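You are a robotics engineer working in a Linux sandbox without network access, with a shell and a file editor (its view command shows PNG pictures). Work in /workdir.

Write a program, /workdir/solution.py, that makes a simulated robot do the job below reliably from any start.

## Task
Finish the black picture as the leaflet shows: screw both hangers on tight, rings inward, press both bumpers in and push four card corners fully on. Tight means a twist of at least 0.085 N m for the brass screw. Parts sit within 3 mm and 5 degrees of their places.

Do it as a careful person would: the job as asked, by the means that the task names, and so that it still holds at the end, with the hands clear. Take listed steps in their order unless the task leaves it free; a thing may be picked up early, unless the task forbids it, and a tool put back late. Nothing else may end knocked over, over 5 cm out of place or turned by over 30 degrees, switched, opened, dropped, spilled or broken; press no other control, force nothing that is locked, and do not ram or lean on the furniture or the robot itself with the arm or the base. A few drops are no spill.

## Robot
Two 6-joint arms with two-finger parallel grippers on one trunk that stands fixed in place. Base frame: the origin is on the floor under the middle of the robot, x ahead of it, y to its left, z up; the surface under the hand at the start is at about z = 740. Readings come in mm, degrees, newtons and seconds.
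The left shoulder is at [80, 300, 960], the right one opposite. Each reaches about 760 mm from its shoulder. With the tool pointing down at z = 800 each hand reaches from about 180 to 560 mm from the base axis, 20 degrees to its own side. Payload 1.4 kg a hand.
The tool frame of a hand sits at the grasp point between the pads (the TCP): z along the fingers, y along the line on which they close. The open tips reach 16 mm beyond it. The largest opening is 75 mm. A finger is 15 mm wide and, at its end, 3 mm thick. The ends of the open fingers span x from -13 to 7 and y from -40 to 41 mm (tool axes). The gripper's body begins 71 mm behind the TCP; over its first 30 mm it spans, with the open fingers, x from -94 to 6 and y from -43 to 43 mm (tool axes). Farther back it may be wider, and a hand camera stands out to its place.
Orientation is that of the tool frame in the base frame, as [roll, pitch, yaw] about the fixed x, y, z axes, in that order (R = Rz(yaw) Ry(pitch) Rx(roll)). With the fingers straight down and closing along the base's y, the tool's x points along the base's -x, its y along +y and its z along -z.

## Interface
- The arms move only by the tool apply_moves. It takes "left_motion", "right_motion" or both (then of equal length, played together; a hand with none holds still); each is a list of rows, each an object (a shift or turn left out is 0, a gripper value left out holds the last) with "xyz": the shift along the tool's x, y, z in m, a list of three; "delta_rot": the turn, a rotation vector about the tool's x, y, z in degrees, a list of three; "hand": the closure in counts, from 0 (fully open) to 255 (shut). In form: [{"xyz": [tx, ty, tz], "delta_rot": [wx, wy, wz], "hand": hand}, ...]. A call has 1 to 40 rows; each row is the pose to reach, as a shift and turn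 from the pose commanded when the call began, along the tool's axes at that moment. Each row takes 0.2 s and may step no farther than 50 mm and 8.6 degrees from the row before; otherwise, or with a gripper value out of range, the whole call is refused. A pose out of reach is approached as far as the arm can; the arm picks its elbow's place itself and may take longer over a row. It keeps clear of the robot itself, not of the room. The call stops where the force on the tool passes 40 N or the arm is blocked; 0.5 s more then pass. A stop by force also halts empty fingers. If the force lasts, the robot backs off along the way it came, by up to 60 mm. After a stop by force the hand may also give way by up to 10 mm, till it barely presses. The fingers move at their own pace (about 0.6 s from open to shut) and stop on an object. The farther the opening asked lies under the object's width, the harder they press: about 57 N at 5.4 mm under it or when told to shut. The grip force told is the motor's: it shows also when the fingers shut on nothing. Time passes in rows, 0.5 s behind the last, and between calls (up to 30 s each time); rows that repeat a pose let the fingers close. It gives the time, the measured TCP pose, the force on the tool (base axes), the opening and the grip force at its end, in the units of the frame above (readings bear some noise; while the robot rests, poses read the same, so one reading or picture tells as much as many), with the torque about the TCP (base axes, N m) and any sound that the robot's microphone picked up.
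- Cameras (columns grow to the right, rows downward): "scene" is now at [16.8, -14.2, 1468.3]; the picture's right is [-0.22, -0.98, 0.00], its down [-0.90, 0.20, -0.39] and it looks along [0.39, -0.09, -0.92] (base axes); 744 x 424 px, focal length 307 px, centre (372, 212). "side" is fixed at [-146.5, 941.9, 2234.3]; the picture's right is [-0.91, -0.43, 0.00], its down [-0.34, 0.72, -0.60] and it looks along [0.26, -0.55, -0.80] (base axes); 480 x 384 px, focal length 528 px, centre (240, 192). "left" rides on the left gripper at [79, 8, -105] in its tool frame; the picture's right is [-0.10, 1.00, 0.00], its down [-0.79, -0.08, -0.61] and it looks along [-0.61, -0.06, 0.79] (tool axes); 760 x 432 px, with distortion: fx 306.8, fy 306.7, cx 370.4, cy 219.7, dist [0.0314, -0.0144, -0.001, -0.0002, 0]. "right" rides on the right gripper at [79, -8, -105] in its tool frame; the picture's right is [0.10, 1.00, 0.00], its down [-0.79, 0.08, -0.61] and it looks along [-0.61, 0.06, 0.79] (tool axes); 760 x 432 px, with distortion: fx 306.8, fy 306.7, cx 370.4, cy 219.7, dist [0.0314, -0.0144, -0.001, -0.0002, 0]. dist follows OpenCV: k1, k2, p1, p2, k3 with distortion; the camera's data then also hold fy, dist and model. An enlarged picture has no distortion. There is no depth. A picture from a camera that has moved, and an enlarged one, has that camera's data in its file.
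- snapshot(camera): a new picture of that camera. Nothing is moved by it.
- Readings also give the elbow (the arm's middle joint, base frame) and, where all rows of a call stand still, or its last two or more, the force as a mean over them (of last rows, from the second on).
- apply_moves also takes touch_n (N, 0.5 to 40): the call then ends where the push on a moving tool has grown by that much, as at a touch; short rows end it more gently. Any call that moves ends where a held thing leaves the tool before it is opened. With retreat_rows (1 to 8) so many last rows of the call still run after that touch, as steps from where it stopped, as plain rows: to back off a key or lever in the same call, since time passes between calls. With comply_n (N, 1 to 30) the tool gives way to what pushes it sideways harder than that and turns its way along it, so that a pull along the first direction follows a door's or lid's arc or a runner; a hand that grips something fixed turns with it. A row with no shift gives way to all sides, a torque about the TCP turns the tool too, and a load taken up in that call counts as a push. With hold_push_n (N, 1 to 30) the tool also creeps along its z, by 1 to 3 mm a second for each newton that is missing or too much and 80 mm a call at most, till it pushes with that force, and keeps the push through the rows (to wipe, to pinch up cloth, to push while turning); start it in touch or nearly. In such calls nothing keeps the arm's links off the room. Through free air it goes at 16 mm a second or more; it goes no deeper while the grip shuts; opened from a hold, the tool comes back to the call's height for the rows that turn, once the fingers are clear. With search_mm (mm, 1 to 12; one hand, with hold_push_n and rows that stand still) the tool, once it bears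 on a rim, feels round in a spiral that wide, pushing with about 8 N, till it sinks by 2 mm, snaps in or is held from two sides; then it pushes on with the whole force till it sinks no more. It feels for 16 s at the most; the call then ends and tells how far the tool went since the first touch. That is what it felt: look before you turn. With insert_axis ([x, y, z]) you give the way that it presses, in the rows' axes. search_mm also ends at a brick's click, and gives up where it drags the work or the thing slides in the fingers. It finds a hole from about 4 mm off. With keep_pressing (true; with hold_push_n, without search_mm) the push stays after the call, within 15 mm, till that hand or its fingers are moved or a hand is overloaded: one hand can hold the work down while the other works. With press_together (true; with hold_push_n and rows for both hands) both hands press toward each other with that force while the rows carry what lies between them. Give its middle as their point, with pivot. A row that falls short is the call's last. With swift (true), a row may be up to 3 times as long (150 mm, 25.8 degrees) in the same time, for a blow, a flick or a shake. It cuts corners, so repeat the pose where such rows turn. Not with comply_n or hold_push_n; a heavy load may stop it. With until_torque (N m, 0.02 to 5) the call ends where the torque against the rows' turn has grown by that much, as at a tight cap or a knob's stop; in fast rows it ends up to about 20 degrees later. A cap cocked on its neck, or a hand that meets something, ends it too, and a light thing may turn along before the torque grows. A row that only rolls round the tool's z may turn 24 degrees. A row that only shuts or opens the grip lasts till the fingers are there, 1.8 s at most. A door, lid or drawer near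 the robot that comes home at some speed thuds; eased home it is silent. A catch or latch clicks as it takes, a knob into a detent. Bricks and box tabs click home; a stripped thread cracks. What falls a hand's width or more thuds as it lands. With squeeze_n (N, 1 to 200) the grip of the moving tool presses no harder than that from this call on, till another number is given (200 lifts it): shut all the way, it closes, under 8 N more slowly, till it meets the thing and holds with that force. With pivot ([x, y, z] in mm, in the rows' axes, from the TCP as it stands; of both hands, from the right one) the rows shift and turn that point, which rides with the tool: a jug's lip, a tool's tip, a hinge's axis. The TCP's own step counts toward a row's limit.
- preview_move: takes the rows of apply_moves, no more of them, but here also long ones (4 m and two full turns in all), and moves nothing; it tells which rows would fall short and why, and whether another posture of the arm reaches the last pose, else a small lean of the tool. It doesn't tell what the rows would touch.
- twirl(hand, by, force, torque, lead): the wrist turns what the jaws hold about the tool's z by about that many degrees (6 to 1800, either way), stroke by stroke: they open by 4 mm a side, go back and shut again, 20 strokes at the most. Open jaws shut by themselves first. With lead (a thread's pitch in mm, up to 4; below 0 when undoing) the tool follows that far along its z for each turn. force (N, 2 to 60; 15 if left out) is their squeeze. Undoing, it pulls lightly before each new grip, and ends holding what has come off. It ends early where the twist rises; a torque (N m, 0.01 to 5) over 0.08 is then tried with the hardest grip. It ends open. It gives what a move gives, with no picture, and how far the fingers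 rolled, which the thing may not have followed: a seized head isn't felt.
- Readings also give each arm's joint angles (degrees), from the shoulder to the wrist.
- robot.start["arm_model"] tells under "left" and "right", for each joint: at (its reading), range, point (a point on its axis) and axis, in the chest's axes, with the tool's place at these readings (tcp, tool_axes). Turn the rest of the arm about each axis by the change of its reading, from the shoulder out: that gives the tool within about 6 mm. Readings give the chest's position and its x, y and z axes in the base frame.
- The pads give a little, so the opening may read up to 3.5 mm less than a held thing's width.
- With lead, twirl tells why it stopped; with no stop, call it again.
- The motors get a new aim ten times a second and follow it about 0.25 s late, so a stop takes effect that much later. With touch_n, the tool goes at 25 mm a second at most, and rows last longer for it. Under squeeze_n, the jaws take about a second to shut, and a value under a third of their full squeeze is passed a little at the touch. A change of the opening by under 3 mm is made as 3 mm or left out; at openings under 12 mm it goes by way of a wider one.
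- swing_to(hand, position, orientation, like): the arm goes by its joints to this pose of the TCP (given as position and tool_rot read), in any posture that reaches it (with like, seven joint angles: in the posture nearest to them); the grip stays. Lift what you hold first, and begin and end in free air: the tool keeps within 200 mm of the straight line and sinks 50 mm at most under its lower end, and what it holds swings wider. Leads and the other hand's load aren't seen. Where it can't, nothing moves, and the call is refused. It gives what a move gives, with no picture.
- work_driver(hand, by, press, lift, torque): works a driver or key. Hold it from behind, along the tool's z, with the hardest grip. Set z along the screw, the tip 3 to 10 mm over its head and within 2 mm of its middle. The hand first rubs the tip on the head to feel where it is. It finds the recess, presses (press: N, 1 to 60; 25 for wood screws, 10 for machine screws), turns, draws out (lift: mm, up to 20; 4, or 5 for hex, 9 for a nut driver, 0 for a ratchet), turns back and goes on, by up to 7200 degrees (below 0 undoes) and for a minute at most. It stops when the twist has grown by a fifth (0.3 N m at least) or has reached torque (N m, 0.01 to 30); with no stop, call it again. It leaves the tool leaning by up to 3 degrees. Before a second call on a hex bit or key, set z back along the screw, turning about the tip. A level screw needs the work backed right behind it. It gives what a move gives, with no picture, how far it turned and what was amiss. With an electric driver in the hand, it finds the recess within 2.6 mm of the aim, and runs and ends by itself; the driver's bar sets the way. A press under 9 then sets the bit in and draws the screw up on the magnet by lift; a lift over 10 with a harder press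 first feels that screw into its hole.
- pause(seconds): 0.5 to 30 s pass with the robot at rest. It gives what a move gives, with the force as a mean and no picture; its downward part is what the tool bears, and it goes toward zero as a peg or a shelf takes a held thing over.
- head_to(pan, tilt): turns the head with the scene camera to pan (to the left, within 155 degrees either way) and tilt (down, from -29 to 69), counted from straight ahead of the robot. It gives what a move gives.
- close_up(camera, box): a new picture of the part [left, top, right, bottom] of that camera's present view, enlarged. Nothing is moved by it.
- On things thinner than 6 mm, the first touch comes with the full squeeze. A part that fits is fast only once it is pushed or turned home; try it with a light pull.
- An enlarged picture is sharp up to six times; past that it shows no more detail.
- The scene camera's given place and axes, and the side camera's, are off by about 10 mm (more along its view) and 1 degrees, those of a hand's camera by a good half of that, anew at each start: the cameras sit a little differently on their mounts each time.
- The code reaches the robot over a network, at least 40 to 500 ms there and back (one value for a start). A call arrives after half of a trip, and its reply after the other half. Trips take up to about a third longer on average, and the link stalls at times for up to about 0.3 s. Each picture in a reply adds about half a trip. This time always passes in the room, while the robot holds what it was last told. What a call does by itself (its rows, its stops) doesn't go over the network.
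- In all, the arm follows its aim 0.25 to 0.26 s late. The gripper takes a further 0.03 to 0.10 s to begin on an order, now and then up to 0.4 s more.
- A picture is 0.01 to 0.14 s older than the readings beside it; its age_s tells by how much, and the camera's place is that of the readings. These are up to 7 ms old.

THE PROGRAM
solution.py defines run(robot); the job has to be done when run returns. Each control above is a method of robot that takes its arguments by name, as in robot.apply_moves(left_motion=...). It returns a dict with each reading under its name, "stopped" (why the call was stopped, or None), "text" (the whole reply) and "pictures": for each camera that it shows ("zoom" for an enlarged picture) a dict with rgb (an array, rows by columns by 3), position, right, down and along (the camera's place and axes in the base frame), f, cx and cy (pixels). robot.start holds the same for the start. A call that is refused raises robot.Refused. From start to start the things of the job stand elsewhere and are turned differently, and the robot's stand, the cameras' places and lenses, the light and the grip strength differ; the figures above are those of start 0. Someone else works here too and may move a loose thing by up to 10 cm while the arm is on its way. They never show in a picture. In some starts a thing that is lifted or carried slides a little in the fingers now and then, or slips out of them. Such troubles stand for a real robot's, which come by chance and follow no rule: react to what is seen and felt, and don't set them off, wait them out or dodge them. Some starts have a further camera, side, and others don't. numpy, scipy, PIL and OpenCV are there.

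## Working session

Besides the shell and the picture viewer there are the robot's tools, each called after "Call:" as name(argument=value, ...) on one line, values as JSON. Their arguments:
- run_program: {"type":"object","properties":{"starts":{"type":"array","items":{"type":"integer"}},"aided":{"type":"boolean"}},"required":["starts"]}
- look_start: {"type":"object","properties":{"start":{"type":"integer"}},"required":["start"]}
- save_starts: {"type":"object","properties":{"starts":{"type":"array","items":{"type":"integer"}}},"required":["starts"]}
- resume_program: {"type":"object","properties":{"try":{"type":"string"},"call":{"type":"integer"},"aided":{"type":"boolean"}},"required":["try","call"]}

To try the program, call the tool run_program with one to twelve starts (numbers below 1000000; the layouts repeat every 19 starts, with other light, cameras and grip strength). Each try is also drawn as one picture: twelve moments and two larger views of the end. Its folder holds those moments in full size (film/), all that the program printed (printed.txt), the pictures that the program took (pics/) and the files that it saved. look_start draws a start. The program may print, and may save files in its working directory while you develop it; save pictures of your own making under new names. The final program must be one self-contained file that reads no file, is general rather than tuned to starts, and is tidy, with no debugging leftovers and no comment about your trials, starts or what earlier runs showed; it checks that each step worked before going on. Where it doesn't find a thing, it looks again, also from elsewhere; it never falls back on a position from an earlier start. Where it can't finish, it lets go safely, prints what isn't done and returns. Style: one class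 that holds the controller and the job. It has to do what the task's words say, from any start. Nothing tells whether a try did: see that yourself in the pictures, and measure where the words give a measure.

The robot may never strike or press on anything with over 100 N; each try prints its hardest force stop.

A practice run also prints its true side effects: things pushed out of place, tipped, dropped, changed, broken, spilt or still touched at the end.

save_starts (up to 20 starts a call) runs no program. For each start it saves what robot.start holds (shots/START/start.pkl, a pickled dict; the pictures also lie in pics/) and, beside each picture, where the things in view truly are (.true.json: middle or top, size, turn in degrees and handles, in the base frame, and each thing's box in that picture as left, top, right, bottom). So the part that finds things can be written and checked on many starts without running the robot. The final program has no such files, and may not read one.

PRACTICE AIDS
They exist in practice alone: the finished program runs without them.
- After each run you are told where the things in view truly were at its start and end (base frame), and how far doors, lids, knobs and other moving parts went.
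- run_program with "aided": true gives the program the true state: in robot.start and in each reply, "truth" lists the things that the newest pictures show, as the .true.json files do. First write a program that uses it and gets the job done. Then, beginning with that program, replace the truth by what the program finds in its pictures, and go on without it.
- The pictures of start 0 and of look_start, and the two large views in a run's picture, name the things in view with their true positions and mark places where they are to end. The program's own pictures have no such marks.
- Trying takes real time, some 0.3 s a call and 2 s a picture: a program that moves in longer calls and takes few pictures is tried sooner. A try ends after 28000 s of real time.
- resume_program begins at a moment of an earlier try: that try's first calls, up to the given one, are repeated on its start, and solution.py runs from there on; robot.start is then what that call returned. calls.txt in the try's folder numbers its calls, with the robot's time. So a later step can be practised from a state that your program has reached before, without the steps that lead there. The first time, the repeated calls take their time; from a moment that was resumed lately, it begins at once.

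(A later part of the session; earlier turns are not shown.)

```bash
cd /workdir && wc -l src/*; cat src/k_job.py
```

```text
   184 src/a_geom.py
   195 src/b_shapes.py
   299 src/c_vision.py
   300 src/d_motion.py
   104 src/e_look.py
   124 src/f_survey.py
   109 src/g_plan.py
   341 src/h_handle.py
   198 src/i_find.py
   188 src/j_driver.py
   319 src/k_job.py
   165 src/l_whole.py
     4 src/z_run.py
  2530 total
    # ------------------------------------------------------------ the steps of the job

    def offset(self, part):
        """The shift and turn of the part from its seat, in the picture's axes."""
        gaps = gap(inverse(self.picture) @ part.pose @ part.model.alike, part.seat)
        return gaps[norm(gaps[:, 3:]).argmin()] * (1, 1, 1, 1, 1, part.model.alike is not ROUND)

    def sits(self, part, distance, angle):
        return part.pose is not None and norm(self.offset(part)[:3]) < distance and norm(self.offset(part)[3:]) < angle

    def in_hole(self, part):
        return self.sits(part, SCREW_TRAVEL + 2, 20) and norm(self.offset(part)[:2]) < 2.5

    def measure(self, arm, part, reach=4, doubt=ON_LEVEL, needed=True):
        """Places a part on the picture anew with the hand's camera. Gives the picture's pose as this arm finds it."""
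        picture = self.see_picture(arm)
        fit = self.see_part(arm, part, picture @ inverse(self.picture) @ part.pose, reach, doubt)
        if fit.score > 0.42:
            part.pose = self.picture @ inverse(picture) @ fit.pose
        elif needed:
            self.lose(part)
        print('   OFFSET', part.name, self.offset(part), end=''); true_offset(self, part) or print()  # DEV
        return picture

    def draw_picture(self, cradle):
        """Slides the cradle a little nearer by its post where the picture's upper corners are hard to reach."""
        entries, costs = corner_entries()
        reach = min(max((self.hold_ease(arm, part, self.picture @ part.seat @ entries, CORNER.holds)[0].max(1) * (1 - costs)).max()
                        for arm in self.arms) for part in self.parts if part.model is CORNER)
        distance, way = CRADLE_TRAVEL - norm((self.picture - cradle.pose)[:3, 3]), -self.picture[:3, 0]
        if reach > 0.4 or distance < 12:
            return
        distances = np.arange(distance, 10, -7)
        distance, move = max(zip(distances, self.best_moves(cradle, [self.picture], [0], self.picture @ shift(-distances))),
                             key=lambda choice: choice[0] * min(choice[1].merit, 0.4))
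        self.require(move.merit > 0, 'the cradle is out of reach')
        arm, pad, force, gone = move.arm, np.array([0, 0, 10.0]), 4, 0.0
        print('draw', arm.name, move.hold.pitch, round(move.merit, 2), round(reach, 2), '#', self.robot.n, self.robot.clock); tell(self, 'cradle', 'black')  # DEV
        self.approach(arm, [self.backed(move.tools[0], 30)], move.hold.opening)
        tool = self.see_picture(arm) @ inverse(move.hold.grip)
        self.glide(arm, self.backed(tool, 25), tool)
        self.settle(arm, tool, pad, 0.8)
        self.set_jaws(arm, 0)
        gripped = abs(arm.opening - move.hold.width) < 4
        while gripped and gone < distance - 1 and force < 16:
            self.push(arm, shift(*way * min(gone + 5, distance)) @ tool, pad, way * force, 5)
            before, gone = gone, (carry(self.tool(arm), pad) - carry(tool, pad)) @ way
            force += 0.8 * (gone - before < 1.5)
        tool = self.tool(arm)
        self.push(arm, tool, pad, (0, 0, 0))
        self.set_jaws(arm, move.hold.opening + 10)
        self.glide(arm, shift(*way * 4) @ self.backed(tool, 30))
        self.park(arm)
        self.place_picture(shift(*way * gone) @ self.picture)
        self.require(self.track_picture(20) and gone > distance / 2, 'the cradle did not slide')
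        tell(self, 'cradle', 'black')  # DEV

    def lay_hanger(self, hanger):
        """Lays the hanger over its hole."""
        move = self.bring(hanger, [hanger.seat])
        arm = move.arm
        self.hover(move)
        self.gauge(arm, hanger.seat, (1, 1 / 2))
        for _ in range(3):
            tool = self.tool_with(arm, shift(z=-0.2) @ self.see_picture(arm) @ hanger.seat)
            error = gap(self.tool(arm) @ arm.grip, tool @ arm.grip)
            print('   slid', error, '#', self.robot.n)  # DEV
            if norm(error[:2]) < 0.55 and abs(error[5]) < 1.5 or norm(error[3:5]) > 8:
                break
            self.settle(arm, tool, arm.grip[:3, 3], 0.4, (1, 1, 0.3))
        self.touch_down(arm, (tool @ arm.grip)[2, 3])
        self.let_go(arm, self.picture @ hanger.seat)
        self.measure(arm, hanger)

    def stand_screw(self, screw, hanger):
        """Stands the screw in its hole, through the hanger: it is in when its tip gets under the picture's back."""
        move = self.bring(screw, [screw.seat])
        arm, seat, trim = move.arm, screw.seat[:3, 3], np.zeros(2)
        self.hover(move)
        self.measure(arm, hanger)
        besides = shift(np.array([-13.0, 13]), 0, 1) @ screw.seat
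        ways = shift(*(self.picture @ (besides - screw.seat))[:, :3, 3].T) @ move.tools[1]
        self.gauge(arm, besides[self.ease(arm, ways, arm.opening, (screw.name,)).argmax()], (1,))

        def is_in(miss):
            return miss[2] < 0.5 - 0.2 * max(0, norm(miss[:2]) - 0.8)

        for rehearsals in [(1, 1 / 2), (), (1 / 2,)] * 2:
            astray = self.offset(hanger)[:2]
            self.require(norm(astray) < 5, 'the hanger has moved')
            aim = astray * max(0.4, 1 - 0.6 / (norm(astray) + 0.01))
            miss = self.lower(arm, shift(*aim + trim, 2.4) @ screw.seat, 3, rehearsals)[0] - seat
            print('   tried', miss, 'aim', aim, 'trim', trim, end=''); true_offset(self, screw) or print()  # DEV
            trim = np.clip(trim - 0.55 * (miss[:2] - aim), -4, 4)
            for radius in (0, 1.5, 2.5):
                if not is_in(miss) and (miss[2] < 1.7 or radius < 2):
                    miss = self.rub(arm, np.array([aim * (miss[2] > 1.7), (0, 0)]) - miss[:2], radius) - seat
                    print('   rubbed', miss, radius, end=''); true_offset(self, screw) or print()  # DEV
            if is_in(miss) or self.tug(arm, seat + miss):
                self.let_go(arm, self.picture @ screw.seat)
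                self.measure(arm, screw, 4, spread(1, 1, 0.1, 4, 4, 1))
                hanger.pose = shift(*(screw.pose - hanger.pose)[:2, 3]) @ hanger.pose
                self.measure(arm, hanger, 8)
                return
            self.measure(arm, hanger, 6, needed=False)
        self.require(False, 'the screw does not find its hole')

    def square_hanger(self, hanger):
        """Turns the hanger straight on its screw by its ring."""
        move = self.best_moves(hanger, [self.picture @ hanger.seat], [0], [hanger.pose], RING_HOLDS)[0]
        self.require(move.merit > 0, "the hanger's ring is out of reach")
        arm, hand = move.arm, inverse(move.hold.grip)
        print('square', hanger.name, arm.name, move.hold.width, move.hold.pitch, round(move.merit, 2), '#', self.robot.n, self.robot.clock)  # DEV
        self.approach(arm, [self.backed(move.tools[1], 25), self.backed(move.tools[1], 35)], 40)
        picture = self.measure(arm, hanger)
        way = picture @ hanger.seat @ turn('z', np.linspace(self.offset(hanger)[5], 0, 4)) @ hand
        self.glide(arm, self.backed(way[0], 22), way[0], opening=34)
        self.settle(arm, way[0], (0, 0, 10), 0.7, (0.4, 1, 0.4))
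        self.set_jaws(arm, 0, 8)
        self.glide(arm, *way[1:], stride=4, learn=0)
        hanger.pose = self.picture @ hanger.seat
        for _ in range(6):
            self.measure(arm, hanger, 4, spread(1, 1, 0.5, 4, 2, 5), False)
            if abs(self.offset(hanger)[5]) < 1.5:
                break
            self.nudge(arm, -hanger.pose[:3, 1] * np.clip(0.25 * self.offset(hanger)[5], -1, 1))
        self.set_jaws(arm, 34)
        self.glide(arm, self.backed(self.tool(arm), 25), stride=16)
        hanger.pose = self.picture @ hanger.seat
        self.measure(arm, hanger)

    def looks_straight(self, hanger, angle):
        """Whether the hanger lies on its place within the angle, after a look with the scene camera."""
        self.track_picture(5)
        pose = hanger.pose
        self.review(hanger)
        hanger.pose = hanger.pose if self.sits(hanger, 2.5, 20) else pose
        return self.sits(hanger, 2.5, angle)

    def mount_hanger(self, screw):
        """Gets the hanger straight on its place, as two cameras see it, with the screw standing in it."""
        hanger, angle = screw.hanger, 2.4
        for _ in range(7):
            if self.in_hole(screw) and self.sits(hanger, 2.5, 180):
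                if self.sits(hanger, 2.5, angle):
                    self.clear_view()
                    if self.looks_straight(hanger, angle):
                        return
                self.square_hanger(hanger)
                angle += 0.7
            elif self.sits(hanger, 2.2, 15):
                self.stand_screw(screw, hanger)
            else:
                self.lay_hanger(hanger)
        self.require(False, 'the hanger does not stay in place')

    def tighten(self, screw):
        """Drives the screw home. The loose hangers are checked first, since work on one may jolt the other."""
        if not any(arm.held for arm in self.arms):
            for loose in self.kind(SCREW):
                if loose is screw or self.in_hole(loose) and not loose.tight:
                    if not (self.in_hole(loose) and self.sits(loose.hanger, 2.5, 20) and self.looks_straight(loose.hanger, 3)):
                        self.mount_hanger(loose)
            self.take_driver()
        self.require(self.in_hole(screw), 'the screw is not in its hole')
        self.drive(next(arm for arm in self.arms if arm.held), screw)

    def plug_bumper(self, bumper):
        """Puts the bumper's stem into its hole."""
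        move = self.bring(bumper, [shift(z=2) @ bumper.seat])
        arm, mouth, trim = move.arm, shift(z=6) @ bumper.seat, np.zeros(2)
        self.hover(move)
        self.gauge(arm, shift(10) @ mouth, (1,))
        for rehearsals in [(1, 1 / 2), (), (1 / 2,)] * 2:
            place, eye = self.lower(arm, shift(*trim) @ mouth, 4, rehearsals)
            hole = mouth[:3, 3] + (place - eye) * np.clip(place[2], -1, 1) / (place - eye)[2]
            trim = np.clip(trim + 0.55 * (hole - place)[:2], -4, 4)
            print('   tried', place - mouth[:3, 3], place - hole, end=''); true_offset(self, bumper) or print()  # DEV
            for radius in (0, 2, 3.5):
                if place[2] > -1.8:
                    place = self.rub(arm, (hole - place)[None, :2], radius)
                    print('   rubbed', place - hole, radius, end=''); true_offset(self, bumper) or print()  # DEV
            if place[2] < -1.8:
                self.nudge(arm, (0, 0, -4.8 - place[2]))
                self.let_go(arm, self.picture @ shift(z=2) @ bumper.seat)
                return
            self.glide(arm, shift(z=6) @ self.tool(arm), stride=2.2, learn=0)
        self.require(False, "the bumper's stem does not go in")

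    def fit_bumper(self, bumper):
        """Plugs the bumper in and presses it with the fingertips till it snaps."""
        if not self.in_hole(bumper):
            self.plug_bumper(bumper)
        yaw, pitch = (grid.ravel() for grid in np.meshgrid(np.arange(0.0, 360, 15), np.arange(-30.0, 31, 6)))
        tip, top = np.array([0, 0, 15.0]), bumper.seat @ shift(z=15.6)
        stances = turn('z', yaw) @ DOWN @ turn('y', pitch) @ shift(*-tip)
        ways = self.picture @ top @ shift(z=np.array([0.0, 25])) @ stances[:, None]
        efforts = np.min([self.effort(arm, self.joints_for(arm, ways[:, 1])) for arm in self.arms], 0)
        arm, index = self.best_tool(ways, np.abs(pitch) / 60 + efforts / 1000, (bumper.name,))
        print('press', bumper.name, arm.name, yaw[index], pitch[index], '#', self.robot.n, self.robot.clock)  # DEV
        self.approach(arm, [ways[index, 1]], 0)
        picture = self.measure(arm, bumper, 4, spread(1, 1, 1, 3, 3, 1))
        tool = picture @ top @ stances[index]
        self.glide(arm, shift(z=5) @ tool)
        self.settle(arm, shift(z=4) @ tool, tip, 0.9)
        heard = ''
        for force in (8, 16, 22, 27, 31):
            ran = self.push(arm, shift(z=1.5) @ tool, tip, (0, 0, -force), 4, 1)
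            heard += self.reply['text']
            if 'snap' in heard or not ran:
                break
        self.push(arm, shift(z=2) @ tool, tip, (0, 0, 0))
        self.glide(arm, shift(z=25) @ tool)
        bumper.pose = self.picture @ bumper.seat
        if 'snap' not in heard:
            self.measure(arm, bumper, 4, spread(0.3, 0.3, 2, 2, 2, 1))
            self.require(bumper.setbacks and self.sits(bumper, 1.2, 5), 'the bumper did not snap in')
        bumper.tight = True

    def hangs(self, part):
        return part.model is CORNER and self.sits(part, 42, 45) and abs(self.offset(part)[2]) < 8

    def bite(self, corner, pose):
        """How deep the picture reaches into the corner at this pose."""
        return carry(inverse(pose) @ self.picture @ corner.seat, (0, 0, CORNER_DEPTH))[2]

    def check_seat(self, corner):
        """Looks with the scene camera whether and how a corner hangs on this one's seat."""
        start = self.picture @ corner.seat @ shift(z=14)
        view = self.mask_parts(self.mask_room(self.look_at(None, carry(start, CORNER.middle), 60), ()), corner)
        level = self.refit(view, CORNER_TOP, start, 26, ON_LEVEL, np.arange(-36.0, 37, 4))
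        drooping = align(view, CORNER_TOP, level.pose, spread(2, 2, 1.5, 4, 4, 3), self.reaches(view, CORNER_TOP, start))
        fit = drooping if drooping.score > level.score + 0.1 else level
        lip = align(view, CORNER_LIP, fit.pose, spread(1, 1, 1, 1, 1, 1), (3, 2))
        if fit.score > 0.6 and lip.score > 0.45 and fit.seen > 0.6 and self.bite(corner, fit.pose) > 4:
            corner.pose = fit.pose
        elif self.hangs(corner) and fit.seen > 0.6:
            corner.pose, corner.hint = None, start[:3, 3]
        print('   SEAT', corner.name, np.round([level.score, drooping.score, lip.score, fit.seen], 2), self.hangs(corner) and self.offset(corner), 'v', view.index, end=''); true_offset(self, corner) or print()  # DEV

    def stand_back(self, arm, corner):
        """Clears the view and looks how the corner hangs."""
        self.park(arm)
        self.require(self.track_picture(5), 'the picture has moved')
        self.check_seat(corner)
        self.require(corner.pose is not None, 'the corner has come off')

    def hang_corner(self, corner):
        """Slips the corner partly on: its upper lip first, then the lower one."""
        entries, costs = corner_entries()
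        move = self.bring(corner, corner.seat @ entries, costs)
        arm, entry = move.arm, inverse(self.picture) @ move.poses[1]
        depth = carry(inverse(entry) @ corner.seat, (0, 0, CORNER_DEPTH))[2]

        def stage(picture, reach, height, tilt):
            pose = picture @ entry @ shift(0, 11.5 + height, depth - reach) @ turn('x', -tilt) @ shift(y=-11.5)
            return self.tool_for(CORNER, pose, arm.grip, move.tools[1])

        tilt = max((11, 8, 5, 2), key=lambda tilt: min(3, self.limit_margin(self.joints_for(arm, stage(self.picture, -6, 6, tilt)))))
        self.approach(arm, [stage(self.picture, -10, 14, tilt), stage(self.picture, -6, 8, tilt), stage(self.picture, -6, 8, 0)])
        self.see_held(arm)
        picture = self.see_picture(arm)
        lip = carry(inverse(stage(picture, depth, 0, 0)) @ picture @ entry, (0, 11.5, 0))
        self.glide(arm, stage(picture, -4, 3, tilt), stage(picture, 0.25 * tilt, 2.5, tilt), stride=6)
        self.settle(arm, stage(picture, 0.3 * tilt, 2.5, tilt), lip, 0.9, (1, 1, 1))
        for dip in (2.5, 6):
            entered = stage(picture, 11, 1 - dip, tilt / 5)
            self.glide(arm, stage(picture, 0.3 * tilt, -dip, tilt), stride=3, learn=0)
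            self.glide(arm, stage(picture, 6, -dip, tilt / 2), entered, stride=2, learn=0)
            where(self, arm, entered, lip, f'tilt {tilt} depth {depth:.0f} dip {dip}'); true_offset(self, corner)  # DEV
            if norm((carry(self.tool(arm), lip) - carry(entered, lip))[:2]) < 4.5:
                break
        self.glide(arm, stage(picture, depth, 0, 0), stride=3, learn=0)
        self.see_held(arm)
        hung = self.picture @ inverse(picture) @ self.tool(arm) @ arm.grip
        self.require(self.bite(corner, hung) > 11, 'the corner does not go on')
        self.let_go(arm, hung)
        self.stand_back(arm, corner)

    def push_corner(self, corner, urge):
        """Pushes the corner home by its tip with the back of a finger, facing the way that the tip has to go.

        The more urge, the more that counts against an easy stance, and the harder it pushes.
        """
        yaw, lean, pitch, side = (grid.ravel() for grid in np.meshgrid(
            np.arange(-42.0, 43, 6), (-8.0, -2, 4, 15, 26), np.arange(-75.0, 76, 7.5), (1, -1)))
        pads = np.c_[np.zeros(len(side)), 2.3 * side, np.full(len(side), 12.5)]
        stances = (turn('y', yaw) @ shift(yaw / 12, 0, 0.3 * np.maximum(11 - lean, 0)) @ turn('x', 90 + lean)
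                   @ turn('z', 90 + 90 * side) @ turn('y', pitch) @ shift(*-pads.T))
        home, outward = corner.seat @ shift(*CORNER_TIP), turn('y', yaw)[:, :3, 2]
        tip = inverse(self.picture @ home) @ corner.pose @ shift(*CORNER_TIP)
        start = tip[:3, 3] * (1, 0, 1)
        stops = np.array([start + (0, 32, 0) + 9 * outward, start + 8 * outward, start / 2 + 0 * outward, 0 * outward, 8 * outward])
        ways = home @ shift(*stops.T) @ stances[:, None]
        skew, course = np.degrees(np.arctan2(tip[0, 2:], tip[2, 2:] + (0, 2)))
        costs = urge * np.abs(yaw - np.clip(course, -42, 42)) / 90 + np.abs(lean - 15) / 80 + np.abs(pitch) / 400
        costs += np.maximum(np.abs(yaw - skew) - 42, 0) / 10 + 0.1 * self.setbacks * self.random.random(len(yaw))
        arm, index = self.best_tool(self.picture @ ways[:, [0, 1, 4]], 1 - np.exp(-costs), (corner.name,))
        print('push', corner.name, arm.name, yaw[index], lean[index], pitch[index], 'course', round(course), '#', self.robot.n, self.robot.clock)  # DEV
        self.approach(arm, shift(z=np.array([15.0, 0])) @ self.picture @ ways[index, 0], 0)
        picture = self.see_picture(arm)
        way = picture @ ways[index]
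        self.glide(arm, *way[:2])
        self.glide(arm, *way[2:4], stride=3, learn=0)
        for force in (2.5, min(4 + urge, 7)):
            self.push(arm, way[3], pads[index], -force * (picture @ home)[:3, :3] @ outward[index], 3)
        self.glide(arm, way[4], shift(z=15) @ way[0])
        corner.pose = self.picture @ corner.seat
        self.stand_back(arm, corner)

    def fit_corner(self, corner):
        if not self.hangs(corner):
            self.hang_corner(corner)
        for urge in (1, 2, 3, 4):
            if self.sits(corner, 1.2 + 0.25 * urge + 0.2 * self.setbacks, 3):
                return
            self.push_corner(corner, urge)
        self.require(self.sits(corner, 2.6, 3), 'the corner does not go home')
```

```bash
cd /workdir && cat src/h_handle.py
```

```text
    # ------------------------------------------------------------ measuring

    def mask_parts(self, view, but=None):
        """Hides the known parts in the view, all but one and the plate under it."""
        for part in self.parts:
            poses = [self.tool(arm) @ arm.grip for arm in self.arms if arm.held is part] + [part.pose]
            if part is not but and poses[0] is not None and carry(inverse(view.pose), poses[0][:3, 3])[2] > 70:
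                pieces = part.model.pieces[getattr(but, 'hanger', None) is part:]
                hide(view, [carry(poses[0], piece) for piece in pieces], 2 + int(view.focal[0] / 400))
        return view

    @staticmethod
    def reaches(view, model, pose):
        grain = norm(pose[:3, 3] - view.pose[:3, 3]) / view.focal[0]
        return np.maximum(np.array([1.2, 0.7, 0.35, 0.2]) * model.pitch**0.5 / grain, 2)

    def refit(self, view, model, pose, reach, doubt, turns=(0.0,)):
        """Finds a resting part again within reach of the pose. Gives the fit."""
        middle = carry(pose, model.middle)
        poses = shift(*middle) @ turn('z', np.array(turns)) @ shift(*-middle) @ pose
        starts = [start for _, start in search(view, model, poses, reach, model.pitch / 3, 3, (doubt[0, 0] / doubt[2, 2])**0.5)]
        return max((align(view, model, start, doubt, self.reaches(view, model, pose)) for start in [pose] + starts),
                   key=lambda fit: fit.score * min(1, 0.5 + fit.seen))

    def see_part(self, arm, part, pose, reach, doubt):
        """Looks closely for the part near the pose. Gives the fit."""
        model = part.model
        view = self.mask_parts(self.look_at(arm, carry(pose, model.middle), model.radius + reach), part)
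        round_on_end = len(model.alike) > 4 and abs(pose[2, 2]) > 0.95
        fit = self.refit(view, model, pose, reach, doubt, (0.0,) if round_on_end else np.arange(-2, 3) * min(reach, 8))
        fit.eye = view.pose[:3, 3]
        print('   see', part.name, gap(fit.pose, pose), round(fit.score, 2), round(fit.seen, 2), 'v', view.index)  # DEV
        return fit

    def see_picture(self, arm):
        """The picture's pose as this arm finds it from where it is, as far as its camera shows it."""
        view, fits = self.mask_parts(self.look(arm)), []
        for ring in (np.vstack([np.zeros(3), circle(3, count=5)]), circle(6.5, count=10)):
            fits += [align(view, TAPED_PICTURE, start, spread(2, 2, 0.8, 0.2, 0.2, 0.7), (7, 5, 3, 2))
                     for start in shift(*ring.T) @ self.picture]
            fit = align(view, TAPED_PICTURE, max(fits, key=lambda fit: fit.score).pose, spread(2, 2, 1, 0.3, 0.3, 0.7), (3, 2, 2))
            if fit.score > 0.62:
                break
        print('   picture', gap(fit.pose, self.picture), round(fit.score, 2), round(fit.seen, 2), 'v', view.index)  # DEV
        return fit.pose if fit.score > 0.42 and fit.seen > 0.07 else self.picture

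    def holding(self, arm):
        return -4.5 < arm.opening - arm.hold.width < 3

    def see_held(self, arm):
        """Measures how the part sits in the fingers."""
        self.require(self.holding(arm), f'the {arm.held.model.name} is not in the hand')
        model, grip = arm.held.model, arm.grip
        view = self.look_at(arm, carry(self.tool(arm) @ grip, model.middle), model.radius + 6)
        view.pose = self.camera(arm)
        reaches, doubt = self.reaches(view, model, grip), spread(*model.wobble)
        fit = align(view, model, grip, doubt, np.r_[1.5 * reaches[0], reaches])
        pitches = np.arange(-12.0, 13, 4) if fit.score > 0.7 else np.arange(-48.0, 49, 4)
        skews = np.array([0.0, 12, -12, 24, -24][:5 if fit.score < 0.7 and model is HANGER else 1])
        leans = np.array([0.0, 19, -19, 9, -9][:1 if fit.score > 0.42 or model is CORNER else 3 if model is HANGER else 5])
        slips = turn('x', leans)[:, None, None] @ turn('z', skews)[:, None] @ turn('y', pitches)
        slips = shift(z=10) @ slips.reshape(-1, 4, 4) @ shift(z=-10)
        firm = fit  # DEV
        bar, seen = fit.score + 0.08, max(fit.seen, 0.3)
        for some in (slips[slips[:, 0, 0] > 0.97], slips[slips[:, 0, 0] <= 0.97]):
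            for _, start in search(view, model, some @ grip, 9, model.pitch / 3, 3, 1) if len(some) else ():
                slid = align(view, model, start, spread(1.5, 0.7, 1.5, 3, 5, 3), reaches)
                merit = slid.score * min(1, slid.seen / seen) - norm(gap(slid.pose, grip)[3:]) / 400
                if merit > bar:
                    bar, fit, doubt = merit, slid, spread(3, 3, 3, 10, 15, 10)
        print('   held', gap(fit.pose, grip), round(firm.score, 2), 'SLID' * (fit is not firm), round(fit.score, 2), round(fit.seen, 2), arm.opening, 'v', view.index)  # DEV
        self.require(fit.score > (0.22 if model is BUMPER else 0.3), f'the {model.name} is not seen in the hand')
        arm.grip, _ = merge(grip, 4 * doubt, fit, view.pose[:3, 3], 0.05, 0.04)

    # ------------------------------------------------------------ picking up and putting down

    @staticmethod
    def require(condition, trouble):
        if not condition:
            raise RuntimeError(trouble)

    @staticmethod
    def tool_for(model, pose, grip, near):
        """The tool pose, nearest to the given one, that has a part at this pose in this grip."""
        tools = pose @ (turn('z', np.arange(0, 360, 0.5)) if len(model.alike) > 4 else model.alike) @ inverse(grip)
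        return tools[norm(gap(tools, near)[:, 3:]).argmin()]

    def approach(self, arm, tools, opening=None):
        """Travels to one of the tool poses, to the first that leaves ample room."""
        self.require(self.park(self.other(arm)), 'the other arm is in the way')
        goals = self.joints_for(arm, np.array(tools))
        goals = goals[(self.limit_margin(goals) > 1.5) & (self.clearance(arm, goals, opening) > 1)]
        room = np.minimum(self.clearance(arm, goals, opening, fine=True), 24)
        for joints in goals[np.argsort(4 * np.arange(len(goals)) - room)]:
            if self.travel(arm, joints, opening):
                return
            self.require(not arm.held or self.holding(arm), 'the load has left the hand')
        self.require(False, 'there is no free way')

    def lose(self, part):
        """Forgets where the part is, and gives up the step."""
        part.hint, part.pose = carry(part.pose, part.model.middle), None
        self.let_downs.append(part.hint)
        self.require(False, f'the {part.model.name} is not where it was')

    def widest(self, arm, part, hold, tool):
        """The opening that gives the part as much berth as there is room for at this tool pose."""
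        joints = self.joints_for(arm, shift(z=hold.graze) @ tool)[None]
        openings = np.maximum(hold.opening, hold.width + np.array([0, 10, 13]) * (hold.width > 3 and part.model is HANGER))
        room = np.array([self.clearance(arm, joints, opening, (part.name,), fine=True)[0] for opening in openings])
        return float(openings[room > min(room[0], 3) - 0.5].max())

    def close_in(self, move, part):
        """Takes the open fingers round the part, placing it anew from three views on the way.

        Gives the tool's pose, or None where the part turns out to lie otherwise than the move was planned for.
        """
        arm, hold, tool, model = move.arm, move.hold, move.tools[0], part.model
        self.approach(arm, [tool @ shift(-25, 0, -70), shift(z=45) @ self.backed(tool, 25),
                            self.backed(tool, 45), self.backed(tool, 25)], max(hold.opening, 40))
        view = self.mask_parts(self.look_at(arm, carry(part.pose, model.middle), model.radius + 14), part)
        fit = self.identify(view, model, project(view, carry(part.pose, model.middle)), part.pose)
        print('   first', part.name, gap(fit.pose, part.pose) if fit.score else '', round(fit.score, 2), 'v', view.index)  # DEV
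        if fit.score < 0.42:
            self.lose(part)
        part.pose, doubt = merge(fit.pose, spread(6, 6, 2, 1.5, 1.5, 10), fit, view.pose[:3, 3], 0.1)
        for distance, reach in ((12, 4), (0, 2)):
            tool = self.tool_for(model, part.pose, hold.grip, tool)
            change = gap(tool, move.tools[0]) / (5, 5, 5, 10, 10, 10)
            if distance and norm(change) > 1:
                if self.ease(arm, shift(z=hold.graze) @ tool[None], hold.opening, (part.name,))[0] < 0.6 * move.merit:
                    return None
            self.require(self.limit_margin(self.joints_for(arm, tool)) > 0.7, f'the {model.name} is out of reach')
            opening = self.widest(arm, part, hold, self.backed(tool, distance))
            if not distance and opening < hold.width + 10:
                self.settle(arm, self.backed(tool, 12), (0, 0, 11), 1)
            self.glide(arm, self.backed(tool, 2 * distance + 3), self.backed(tool, distance), stride=8 + distance, opening=opening)
            fit = self.see_part(arm, part, part.pose, reach, spread(4, 4, 2, 1.5, 1.5, 8))
            if distance and fit.score < 0.4:
                self.lose(part)
            if fit.score > 0.35:
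                part.pose, doubt = merge(part.pose, doubt + spread(0.2, 0.2, 0.2, 0.1, 0.1, 0.1), fit, fit.eye, 0.1)
        return self.tool_for(model, part.pose, hold.grip, tool)

    def pinch(self, arm, part, hold, tool):
        """Shuts the fingers on the part, with the tool at this pose, and lifts it. A pose that fails is shunned later."""
        n = self.robot.n  # DEV
        error = self.settle(arm, tool, (0, 0, 11), 0.8, (1, 0.7, 1))
        if error > 2:
            print('   again', round(error, 2))  # DEV
            self.glide(arm, self.backed(tool, 12))
            self.settle(arm, self.backed(tool, 10), (0, 0, 11), 1)
            self.glide(arm, tool, stride=3, learn=0)
            error = self.settle(arm, tool, (0, 0, 11), 0.8, (1, 0.7, 1))
        self.snags.append(tool)
        self.require(error < np.clip(0.25 * hold.width, 2, 2 + self.setbacks), f'the fingers do not get to the {part.model.name}')
        self.set_jaws(arm, 0, hold.squeeze)
        arm.held, arm.hold, arm.source = part, hold, tool
        arm.grip = inverse(self.tool(arm)) @ tool @ hold.grip
        arm.grip = shift(y=-carry(arm.grip @ inverse(hold.grip), (0, 0, 10))[1]) @ arm.grip
        print('   pinch', round(error, 2), self.robot.n - n, 'w', arm.opening, gap(arm.grip, hold.grip))  # DEV
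        self.require(self.holding(arm), f'the fingers missed the {part.model.name}')
        self.glide(arm, shift(z=5) @ tool, self.backed(tool, 25))
        self.see_held(arm)
        self.snags.pop()

    def hover(self, move):
        """Carries the part to just over where the move puts it."""
        arm = move.arm
        tool = self.tool_for(arm.held.model, move.poses[1], arm.grip, move.tools[1])
        self.approach(arm, [self.backed(tool, 25), self.backed(tool, 35), self.backed(move.tools[1], 25)])
        self.see_held(arm)

    def tool_with(self, arm, pose):
        """The tool pose that has the held part at this pose."""
        tool = self.tool_for(arm.held.model, pose, arm.grip, self.tool(arm))
        self.require(self.limit_margin(self.joints_for(arm, tool)) > 0.7, 'the place is out of reach')
        return tool

    def lower(self, arm, goal, depth, rehearsals=(1, 1 / 2, 1 / 3)):
        """Rehearses the way to just over the goal (picture axes), then aims the held part that much under it.

        Gives where the part and the camera have got to, in the picture's axes.
        """
        point = arm.grip[:3, 3]
        for height, learn in [(3.2, learn) for learn in rehearsals] + [(-depth, 0)]:
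            tool = self.tool_with(arm, self.see_picture(arm) @ goal)
            self.require(self.swoop(arm, tool, point, height, learn), 'something is in the way')
            print('   swoop', gap(self.tool(arm) @ arm.grip, tool @ arm.grip)[:3], '#', self.robot.n)  # DEV
        return self.locate(arm)

    def locate(self, arm):
        """Where the held part and the camera are, in the picture's axes."""
        self.see_held(arm)
        return (inverse(self.see_picture(arm)) @ self.tool(arm) @ np.array([arm.grip, self.camera(arm)]))[:, :3, 3]

    def rub(self, arm, steps, radius):
        """Slides the held part's tip by the steps (picture axes) and round the last, pressing lightly so that a hole catches it.

        Gives where the part has got to, in the picture's axes.
        """
        steps = np.vstack([steps, steps[-1] + circle(radius, count=8)[np.arange(9 * (radius > 0)) % 8, :2], steps[-1]])
        arm.weight = -1.0
        ran = self.glide(arm, *shift(*self.picture[:3, :2] @ steps.T) @ self.tool(arm), stride=1.2, learn=0)
        arm.weight = 0.0
        self.require(ran, 'something is in the way')
        return self.locate(arm)[0]

    def tug(self, arm, place):
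        """Lifts the held part a little from its place (picture axes). Tells whether it stays fast on the picture."""
        tool = self.tool(arm)
        picture = shift(*(tool @ arm.grip)[:3, 3] - carry(self.picture, place)) @ self.picture
        self.glide(arm, shift(z=6) @ tool, stride=2.2, learn=0)
        self.see_held(arm)
        view, hinge = self.mask_parts(self.look(arm)), shift(y=-np.sign(place[1]) * PICTURE_HALF[1])
        tipped = picture @ hinge @ turn('x', np.sign(place[1]) * np.arange(0, 2, 0.6)) @ inverse(hinge)
        fit = max((align(view, TAPED_PICTURE, start, spread(2, 2, 2, 1, 1, 1), (8, 6, 4, 3, 2, 2)) for start in tipped),
                  key=lambda fit: fit.score)
        rise = (inverse(fit.pose if fit.score > 0.42 else picture) @ self.tool(arm) @ arm.grip)[2, 3] - place[2]
        print('   tug', round(rise, 2), round(fit.score, 2), 'read', round((self.tool(arm) - tool)[2, 3], 2))  # DEV
        fast = rise < (1 if fit.score > 0.42 else 3)
        if fast:
            self.glide(arm, tool, stride=2.2, learn=0)
        return fast

    def gauge(self, arm, goal, rehearsals):
        """Sets the held part on the picture's back, which tells how far along its line of sight it is held."""
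        for rehearsals in (rehearsals, (), ()):
            place, eye = self.lower(arm, goal, 2.2, rehearsals)
            print('   gauge', place - goal[:3, 3])  # DEV
            step = self.picture[:3, :3] @ (eye - place) * np.clip(place[2], -2, 2) / (place - eye)[2]
            arm.grip = inverse(self.tool(arm)) @ shift(*step) @ self.tool(arm) @ arm.grip
            if -1.1 < place[2] < 2.2:
                return

    def set_down(self, move):
        """Leaves the held part on the picture's back, to be taken up anew."""
        arm, pose = move.arm, move.poses[1]
        self.hover(move)
        tool = self.tool_for(arm.held.model, pose, arm.grip, move.tools[1])
        if self.ease(arm, tool[None], arm.opening, (arm.held.name,))[0] < 0:
            tool = move.tools[1]
        heights = [carry(place, arm.held.model.points)[:, 2].min() for place in (pose, tool @ arm.grip)]
        tool = shift(z=heights[0] - heights[1]) @ tool
        self.glide(arm, shift(z=5) @ tool, shift(z=2.5) @ tool)
        self.touch_down(arm, heights[0] - 0.5)
        self.let_go(arm, move.rest)

    def touch_down(self, arm, level):
        """Lowers the held part till it bears on the level, since the least fall may tip it over."""
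        for _ in range(3):
            height = carry(self.tool(arm) @ arm.grip, arm.held.model.points)[:, 2].min() - level
            if height < 0.2:
                return
            self.nudge(arm, (0, 0, -min(height, 3) - 0.9))

    def let_go(self, arm, pose):
        """Opens the fingers and draws them back. The part is then taken to have the pose."""
        part, tool = arm.held, self.tool(arm)
        arm.held, arm.weight, part.pose, part.hint = None, 0.0, pose, tool[:3, 3]
        self.set_jaws(arm, arm.hold.opening)
        self.glide(arm, self.backed(tool, 28), stride=16)

    def bring(self, part, goals, costs=(0,)):
        """Takes the part in a hold that serves one of the goals (picture axes), if need be by way of the picture's back."""
        part.relays = 0
        for _ in range(7):
            move = self.choose_move(part, self.picture @ np.array(goals), costs)
            arm = move.arm
            print('move', part.name, arm.name, move.hold.width, move.hold.pitch, round(move.merit, 2), 'relay' * (move.rest is not None), '#', self.robot.n, self.robot.clock)  # DEV
            tool = self.close_in(move, part)
            if tool is None:
                continue
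            self.pinch(arm, part, move.hold, tool)
            if move.rest is None:
                return move
            self.set_down(move)
            part.relays += 1
        self.require(False, f'the {part.model.name} does not come to lie as needed')

    def choose_move(self, part, goals, costs):
        """The next move for the part. Where there is none, a loose twin takes its place.

        Failing that, it is looked for anew and, if found at the same place, pushed into the open.
        """
        for twin in [part] + [twin for twin in self.parts if twin.model is part.model and twin is not part]:
            if twin.pose is not None and (twin is part or not self.sits(twin, 25, 45) and not self.hangs(twin)):
                part.pose, twin.pose, part.hint, twin.hint = twin.pose, part.pose, twin.hint, part.hint
                sunk = self.sunk(part.model, part.pose)
                for rise in (np.clip(sunk, 0, 2) * (sunk < 3), 1.2):
                    part.pose = shift(z=rise) @ part.pose
                    move = self.next_move(part, goals, costs)
                    if move.merit > 0 and sum(norm((snag - move.tools[0])[:3, 3]) < 25 for snag in self.snags) < 3:
                        return move
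                part.pose = shift(z=-1.2) @ part.pose
        self.require(part.pose is not None, f'no {part.model.name} is found')
        if self.let_down_at(carry(part.pose, part.model.middle)) % 2:
            self.push_out(part)
        self.lose(part)

    def best_tool(self, tools, costs, ignore=()):
        """The arm and the index of the way, a row of tool poses, that suits shut fingers best."""
        eases = [self.ease(arm, tools.reshape(-1, 4, 4), 0, ignore).reshape(tools.shape[:2]).min(1) for arm in self.arms]
        side, index = np.unravel_index(np.argmax(np.array(eases) * (1 - costs)), np.shape(eases))
        self.require(eases[side][index] > 0, 'the fingers cannot get there')
        return self.arms[side], index

    def push_out(self, part):
        """Pushes the part with the shut fingertips to where it can be taken."""
        model, tip, points = part.model, np.array([0, 0, 15.0]), carry(part.pose, part.model.points)
        foot = np.r_[carry(part.pose, model.middle)[:2], points[:, 2].min()]
        steps = np.vstack([circle(reach, count=12) for reach in (25, 50, 80)]) @ self.boards[0][:3, :3].T * (1, 1, 0)
        lines = foot + (0, 0, 4) + np.linspace(0 * steps, steps, 9)
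        room = np.min([self.box_distance(box, lines) for box in self.obstacles((part.name,))
                       if self.box_corners(box)[:, 2].max() > foot[2] + 3], 0)
        ahead = carry(inverse(self.picture), lines)[..., 0]
        gain = np.max([self.hold_ease(arm, part, shift(*steps.T) @ part.pose, model.holds[::5])[0].max(1) for arm in self.arms], 0)
        gain = np.clip(gain, 0.1, 0.5) * np.clip(room[-1], 8, 45) / (norm(steps) + 60) * (1 - 0.3 * self.random.random(len(steps)))
        gain *= (room > np.minimum(room[0], 0.7 * model.radius) - 1).all(0) & (ahead[-1] > np.minimum(-165, ahead[0] - 4))
        gain *= self.level_under(lines[-1]) > foot[2] - 20
        way, bearing, lean, spin, lift = (grid.ravel() for grid in np.meshgrid(
            np.argsort(-gain)[:6], np.arange(0.0, 360, 30), (8.0, 20, 28, 40, 55), np.arange(0.0, 360, 30),
            (2.5, min(0.45 * np.ptp(points[:, 2]), 6.5))))
        stances, course = turn('z', bearing) @ turn('y', lean) @ turn('z', spin) @ DOWN @ shift(*-tip), unit(steps[way])
        edgewise, _, slant = np.einsum('ni,nij->jn', course, stances[:, :3, :3])
        behind = ((foot - points) @ course.T).max(0) + 5 + 4 * np.abs(edgewise) + 12 * np.maximum(-slant, 0)
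        lowest = carry(stances, np.vstack([FINGER_END, FINGER_END * (1, -1, 1)]))[..., 2].min(1)
        tools = shift(*(foot - behind[:, None] * course).T) @ shift(z=lift - lowest) @ stances
        ways = np.stack([shift(z=10) @ tools @ shift(z=-25), tools, shift(*(steps[way] + 4 * course).T) @ tools], 1)
        worth = gain[way] * (1 - lean / 150) * (1 - 0.6 * np.abs(edgewise)) * (1 - lift / 20)
        arm, index = self.best_tool(ways, 1 - worth, (part.name,))
        print('shove', part.name, arm.name, steps[way[index]], lean[index], lift[index], edgewise[index].round(2), '#', self.robot.n, self.robot.clock)  # DEV
        self.approach(arm, ways[index, :1], 0)
        fit = self.see_part(arm, part, part.pose, 6, ON_LEVEL)
        above, start, end = shift(*(fit.pose - part.pose)[:2, 3] * (fit.score > 0.4)) @ ways[index]
        self.glide(arm, above, start, stride=8)
        self.settle(arm, start, tip, 1.2, (1, 1, 1))
        self.glide(arm, end, stride=3, learn=0)
        self.glide(arm, shift(*-4 * course[index]) @ end, shift(*-4 * course[index]) @ shift(z=10) @ end @ shift(z=-25))
        part.pose = shift(*steps[way[index]]) @ part.pose
```

```bash
cd /workdir && grep -n "STEP" runs/055_start149/out.txt | head -30; ./lg 055_start149 240 372 | cut -c1-200; cat lg
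```

```text
21:STEP draw_picture cradle # 40 102.6
22:STEP mount_hanger left screw # 42 108.5
107:STEP mount_hanger right screw # 144 233.1
169:STEP tighten left screw # 217 333.0
227:STEP tighten right screw # 282 431.2
279:STEP fit_bumper left bumper # 343 538.5
396:STEP fit_bumper left bumper # 466 724.2
415:STEP fit_bumper left bumper # 498 790.0
434:STEP fit_bumper left bumper # 530 854.2
551:STEP fit_bumper right bumper # 661 1058.6
573:STEP fit_bumper right bumper # 707 1181.1
586:STEP fit_bumper right bumper # 740 1245.7
614:STEP fit_bumper right bumper # 803 1381.8
643:STEP fit_corner upper left corner # 841 1435.7
674:STEP fit_corner upper right corner # 912 1560.3
701:STEP fit_corner lower left corner # 969 1665.1
726:STEP fit_corner lower right corner # 1024 1761.5
751:STEP inspect left hanger # 1078 1849.2
754:STEP inspect right hanger # 1080 1849.2
757:STEP inspect upper left corner # 1082 1849.2
760:STEP inspect upper right corner # 1084 1849.2
763:STEP inspect lower left corner # 1086 1849.2
766:STEP inspect lower right corner # 1088 1849.2
769:STEP inspect left hanger # 1090 1849.2
772:STEP inspect right hanger # 1092 1849.2
775:STEP inspect upper left corner # 1094 1849.2
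778:STEP inspect upper right corner # 1096 1849.2
781:STEP inspect lower left corner # 1098 1849.2
784:STEP inspect lower right corner # 1100 1849.2
tip [0 -0.4] sight [-0.3 -0.8 -0.4] 134 0.85 v 151
over [-0.4 -0.3 4.2] trim [-1.1 1] # 301
TRUTH driver shaft [34 -86 20] None None -2206.2 [0 0 1]
tip [0.3 -1] sight [0.5 -0.1 -0.8] 113 0.58 v 152
tip [-0.2 0.8] sight [-0.3 -0.8 -0.4] 118 0.64 v 153
set [0.7 0.5 -2.3] trim [-1.1 1] # 304
TRUTH driver shaft [35 -85 14] None None -2206.2 [0 0 1]
5 err [1.4 -1.4 -0.7 -0.2 -0.3 0] F [0.5 0.6 3.2] w 41.8 # 308
TRUTH driver shaft [35 -85 13] None None -2206.2 [0 0 1]
7 err [1.8 -1.2 -0.9 -0.2 -0.4 -0.2] F [1.3 0.1 3.1] w 41.8 # 309
TRUTH driver shaft [35 -85 13] None None -2305.8 [0 0 1]
11 err [2.9 -1.6 -5.6 -0.3 -0.5 -0.2] F [2.2 1.1 5.2] w 41.8 # 313
TRUTH driver shaft [35 -85 8] None None -3436.9 [0 0 1]
>> #317 heard: click
11 err [2.5 -2.3 -10.9 -0.9 -0.7 1.7] F [0.4 -1.1 8.7] w 41.8 # 317
TRUTH brass screw [35.5 -85.4 -3] -86.0 0
TRUTH driver shaft [35.5 -85.4 2] None None -4442.6 [0 0 1]
untwist 2 err [-1.1 -1.4 -0.4 -0.4 0.1 2.1] F [-0.3 -0.2 -4.3] w 41.8 # 318
TRUTH driver shaft [35.5 -85.4 2] None None -4442.6 [0 0 1]
up 12 err [-1.5 -1.1 5.6 -0.5 0.6 2.2] F [-0.4 -0.1 -5.9] w 41.8 # 319
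TRUTH driver shaft [35.5 -84.4 8] None None -4442.6 [0 0 1]
up 19 err [-1.9 -0.7 14.6 -0.4 0.3 2.2] F [-1.4 -1.4 -6] w 41.8 # 321
TRUTH driver shaft [35.5 -85.4 17] None None -4442.6 [0 0 1]
up 26 err [-1.2 -1.3 22.8 -0.4 0.3 2.1] F [-0.4 0.6 -4] w 41.8 # 323
TRUTH driver shaft [36.5 -85.4 25] None None -4442.6 [0 0 1]
TRUTH strap hanger [34.7 74.6 11] -93.0 0
TRUTH strap hanger [35.3 -76.4 11] 89.0 0
TRUTH brass screw [34.5 84.6 -3] 180.0 0
TRUTH brass screw [34.5 -85.4 -3] -86.0 0
tip [-1.6 0] sight [0.5 -0.4 -0.8] 108 0.72 v 160
tip [-0.7 0.6] sight [0 -0.9 -0.4] 143 0.51 v 162
stow err [-0.7 -0.3 48 -0.3 0.2 0] F [0.1 -0.1 -1.6] w 41.8 # 336
stow err [0.8 0.5 -0.5 -0.2 -0.3 0] F [-1.1 -0.4 0.4] w 41.8 # 337
279:STEP fit_bumper left bumper # 343 538.5
280:move left bumper right 15 0.0 1.18 # 343 538.5
held [1.8 3.1 -0.6 -19.7 7.4 -1.8] 0.32 SLID 0.49 0.72 14.4 v 167
held [0 -0.1 0 -0.2 -0.1 0] 0.43 0.43 0.72 14.4 v 168
swoop [2.8 -0.8 0.8] # 356
swoop [1.4 -1.1 -0.7] # 358
held [-1.4 0.5 -0.6 -2.5 -9.8 0.2] 0.43 SLID 0.58 0.77 15.2 v 171
gauge [1.4 0.3 -0.1]
swoop [1.2 -0.7 4.3] # 362
swoop [0.4 -0.8 2.4] # 364
swoop [0.7 -0.7 -1.4] # 366
tried [0.4 -0.7 -1.2] [-0.1 -1.2 -0.2] TRUE [0.5 -0.9 5.2] yaw 85.0 tilt 2
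rubbed [-0.4 -0.4 -0.1] 0 TRUE [0.5 0.1 5.2] yaw 85.0 tilt 2
rubbed [0 0.3 -0.1] 2 TRUE [0.4 1.1 5.2] yaw 85.0 tilt 2
rubbed [0.2 -0.5 -0.1] 3.5 TRUE [0.5 0.1 5.2] yaw 85.0 tilt 2
swoop [0.8 0.3 -1.6] # 380
tried [0.8 0.2 -1.1] [0.2 -0.2 -0.1] TRUE [0.5 0.1 5.2] yaw 85.0 tilt 1
rubbed [0.2 0.4 0.3] 0 TRUE [0.4 1.1 5.2] yaw 85.0 tilt 1
rubbed [-0.5 0.3 0] 2 TRUE [0.4 1.1 5.2] yaw 85.0 tilt 1
rubbed [0.2 0.3 0] 3.5 TRUE [0.4 1.1 5.2] yaw 84.0 tilt 1
swoop [0.6 -1 1.9] # 394
swoop [1.4 0.1 -0.9] # 396
tried [0.3 0.5 -0.9] [-0.2 0.1 0] TRUE [0.5 0.1 5.2] yaw 84.0 tilt 0
rubbed [-0.2 0.1 0] 0 TRUE [0.5 0.1 5.2] yaw 84.0 tilt 0
rubbed [0.5 2.3 1.9] 2 TRUE [1.4 3.1 7.2] yaw 84.0 tilt 1
rubbed [2.2 -0.1 0.8] 3.5 TRUE [2.5 0.1 6.2] yaw 84.0 tilt 1
swoop [0 -0.9 3.7] # 410
swoop [1.1 -0.1 2.3] # 412
swoop [0.8 0.3 -1.7] # 414
tried [0.4 0.7 -0.9] [-0.1 0.3 0] TRUE [0.4 1.1 5.2] yaw 84.0 tilt 0
rubbed [0.1 0.3 0.1] 0 TRUE [0.4 1.1 5.2] yaw 84.0 tilt 0
rubbed [-0.5 0.4 0.1] 2 TRUE [0.4 1.1 5.2] yaw 84.0 tilt 0
rubbed [0.2 0.2 0.1] 3.5 TRUE [0.4 1.1 5.2] yaw 84.0 tilt 1
swoop [0.6 1.1 -0.9] # 428
tried [0.3 1.3 -0.2] [0.1 1.2 0] TRUE [0.4 1.1 6.2] yaw 84.0 tilt 0
rubbed [0.1 1.2 0.1] 0 TRUE [0.4 1.1 6.2] yaw 84.0 tilt 0
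rubbed [1.1 2.1 1] 2 TRUE [1.4 2.1 7.2] yaw 84.0 tilt 1
#!/usr/bin/env python3
# lg run from to [all]
import sys,re
L=open(f'/workdir/runs/{sys.argv[1]}/out.txt').read().split('\n');a=int(sys.argv[2]) if len(sys.argv)>2 else 1;b=int(sys.argv[3]) if len(sys.argv)>3 else len(L)
for n,l in list(enumerate(L,1))[a-1:b]:
    w=l.split()
    if not w or w[0] in ('==','TROUBLE') or 'stops so far' in l: continue
    if 'all' not in sys.argv:
        if w[0] in('spot','board') or w[0] in ('File','FINAL') or w[0][0] in '~^': continue
        if w[0] in ('see','held','review','track','picture','hole','first','driver','pinch') and ']' in l:
            g=[abs(float(x)) for x in l[l.index('[')+1:l.index(']')].split()];r=l[l.index(']')+1:].split()
            if max(g[:3])<(8 if w[0]=='first' else 3.5) and max(g[3:])<6 and (not r or float(r[0])>.48) and 'SLID' not in l: continue
    l=re.sub(r'\[([^\]]*)\]',lambda m:'['+' '.join(f'{float(x):.1f}'.replace('.0','').replace('-0 ','0 ') if abs(float(x))>=.05 else '0' for x in m[1].replace(',',' ').split())+']' if re.fullmatch(r'[-\d\s.,e+]*',m[1]) else m[0],l)
    print((f'{n}:' if w[0] in('STEP','move') else '')+re.sub(r'(\d\.\d\d)\d+',r'\1',' '.join(l.split()))[:190])
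```

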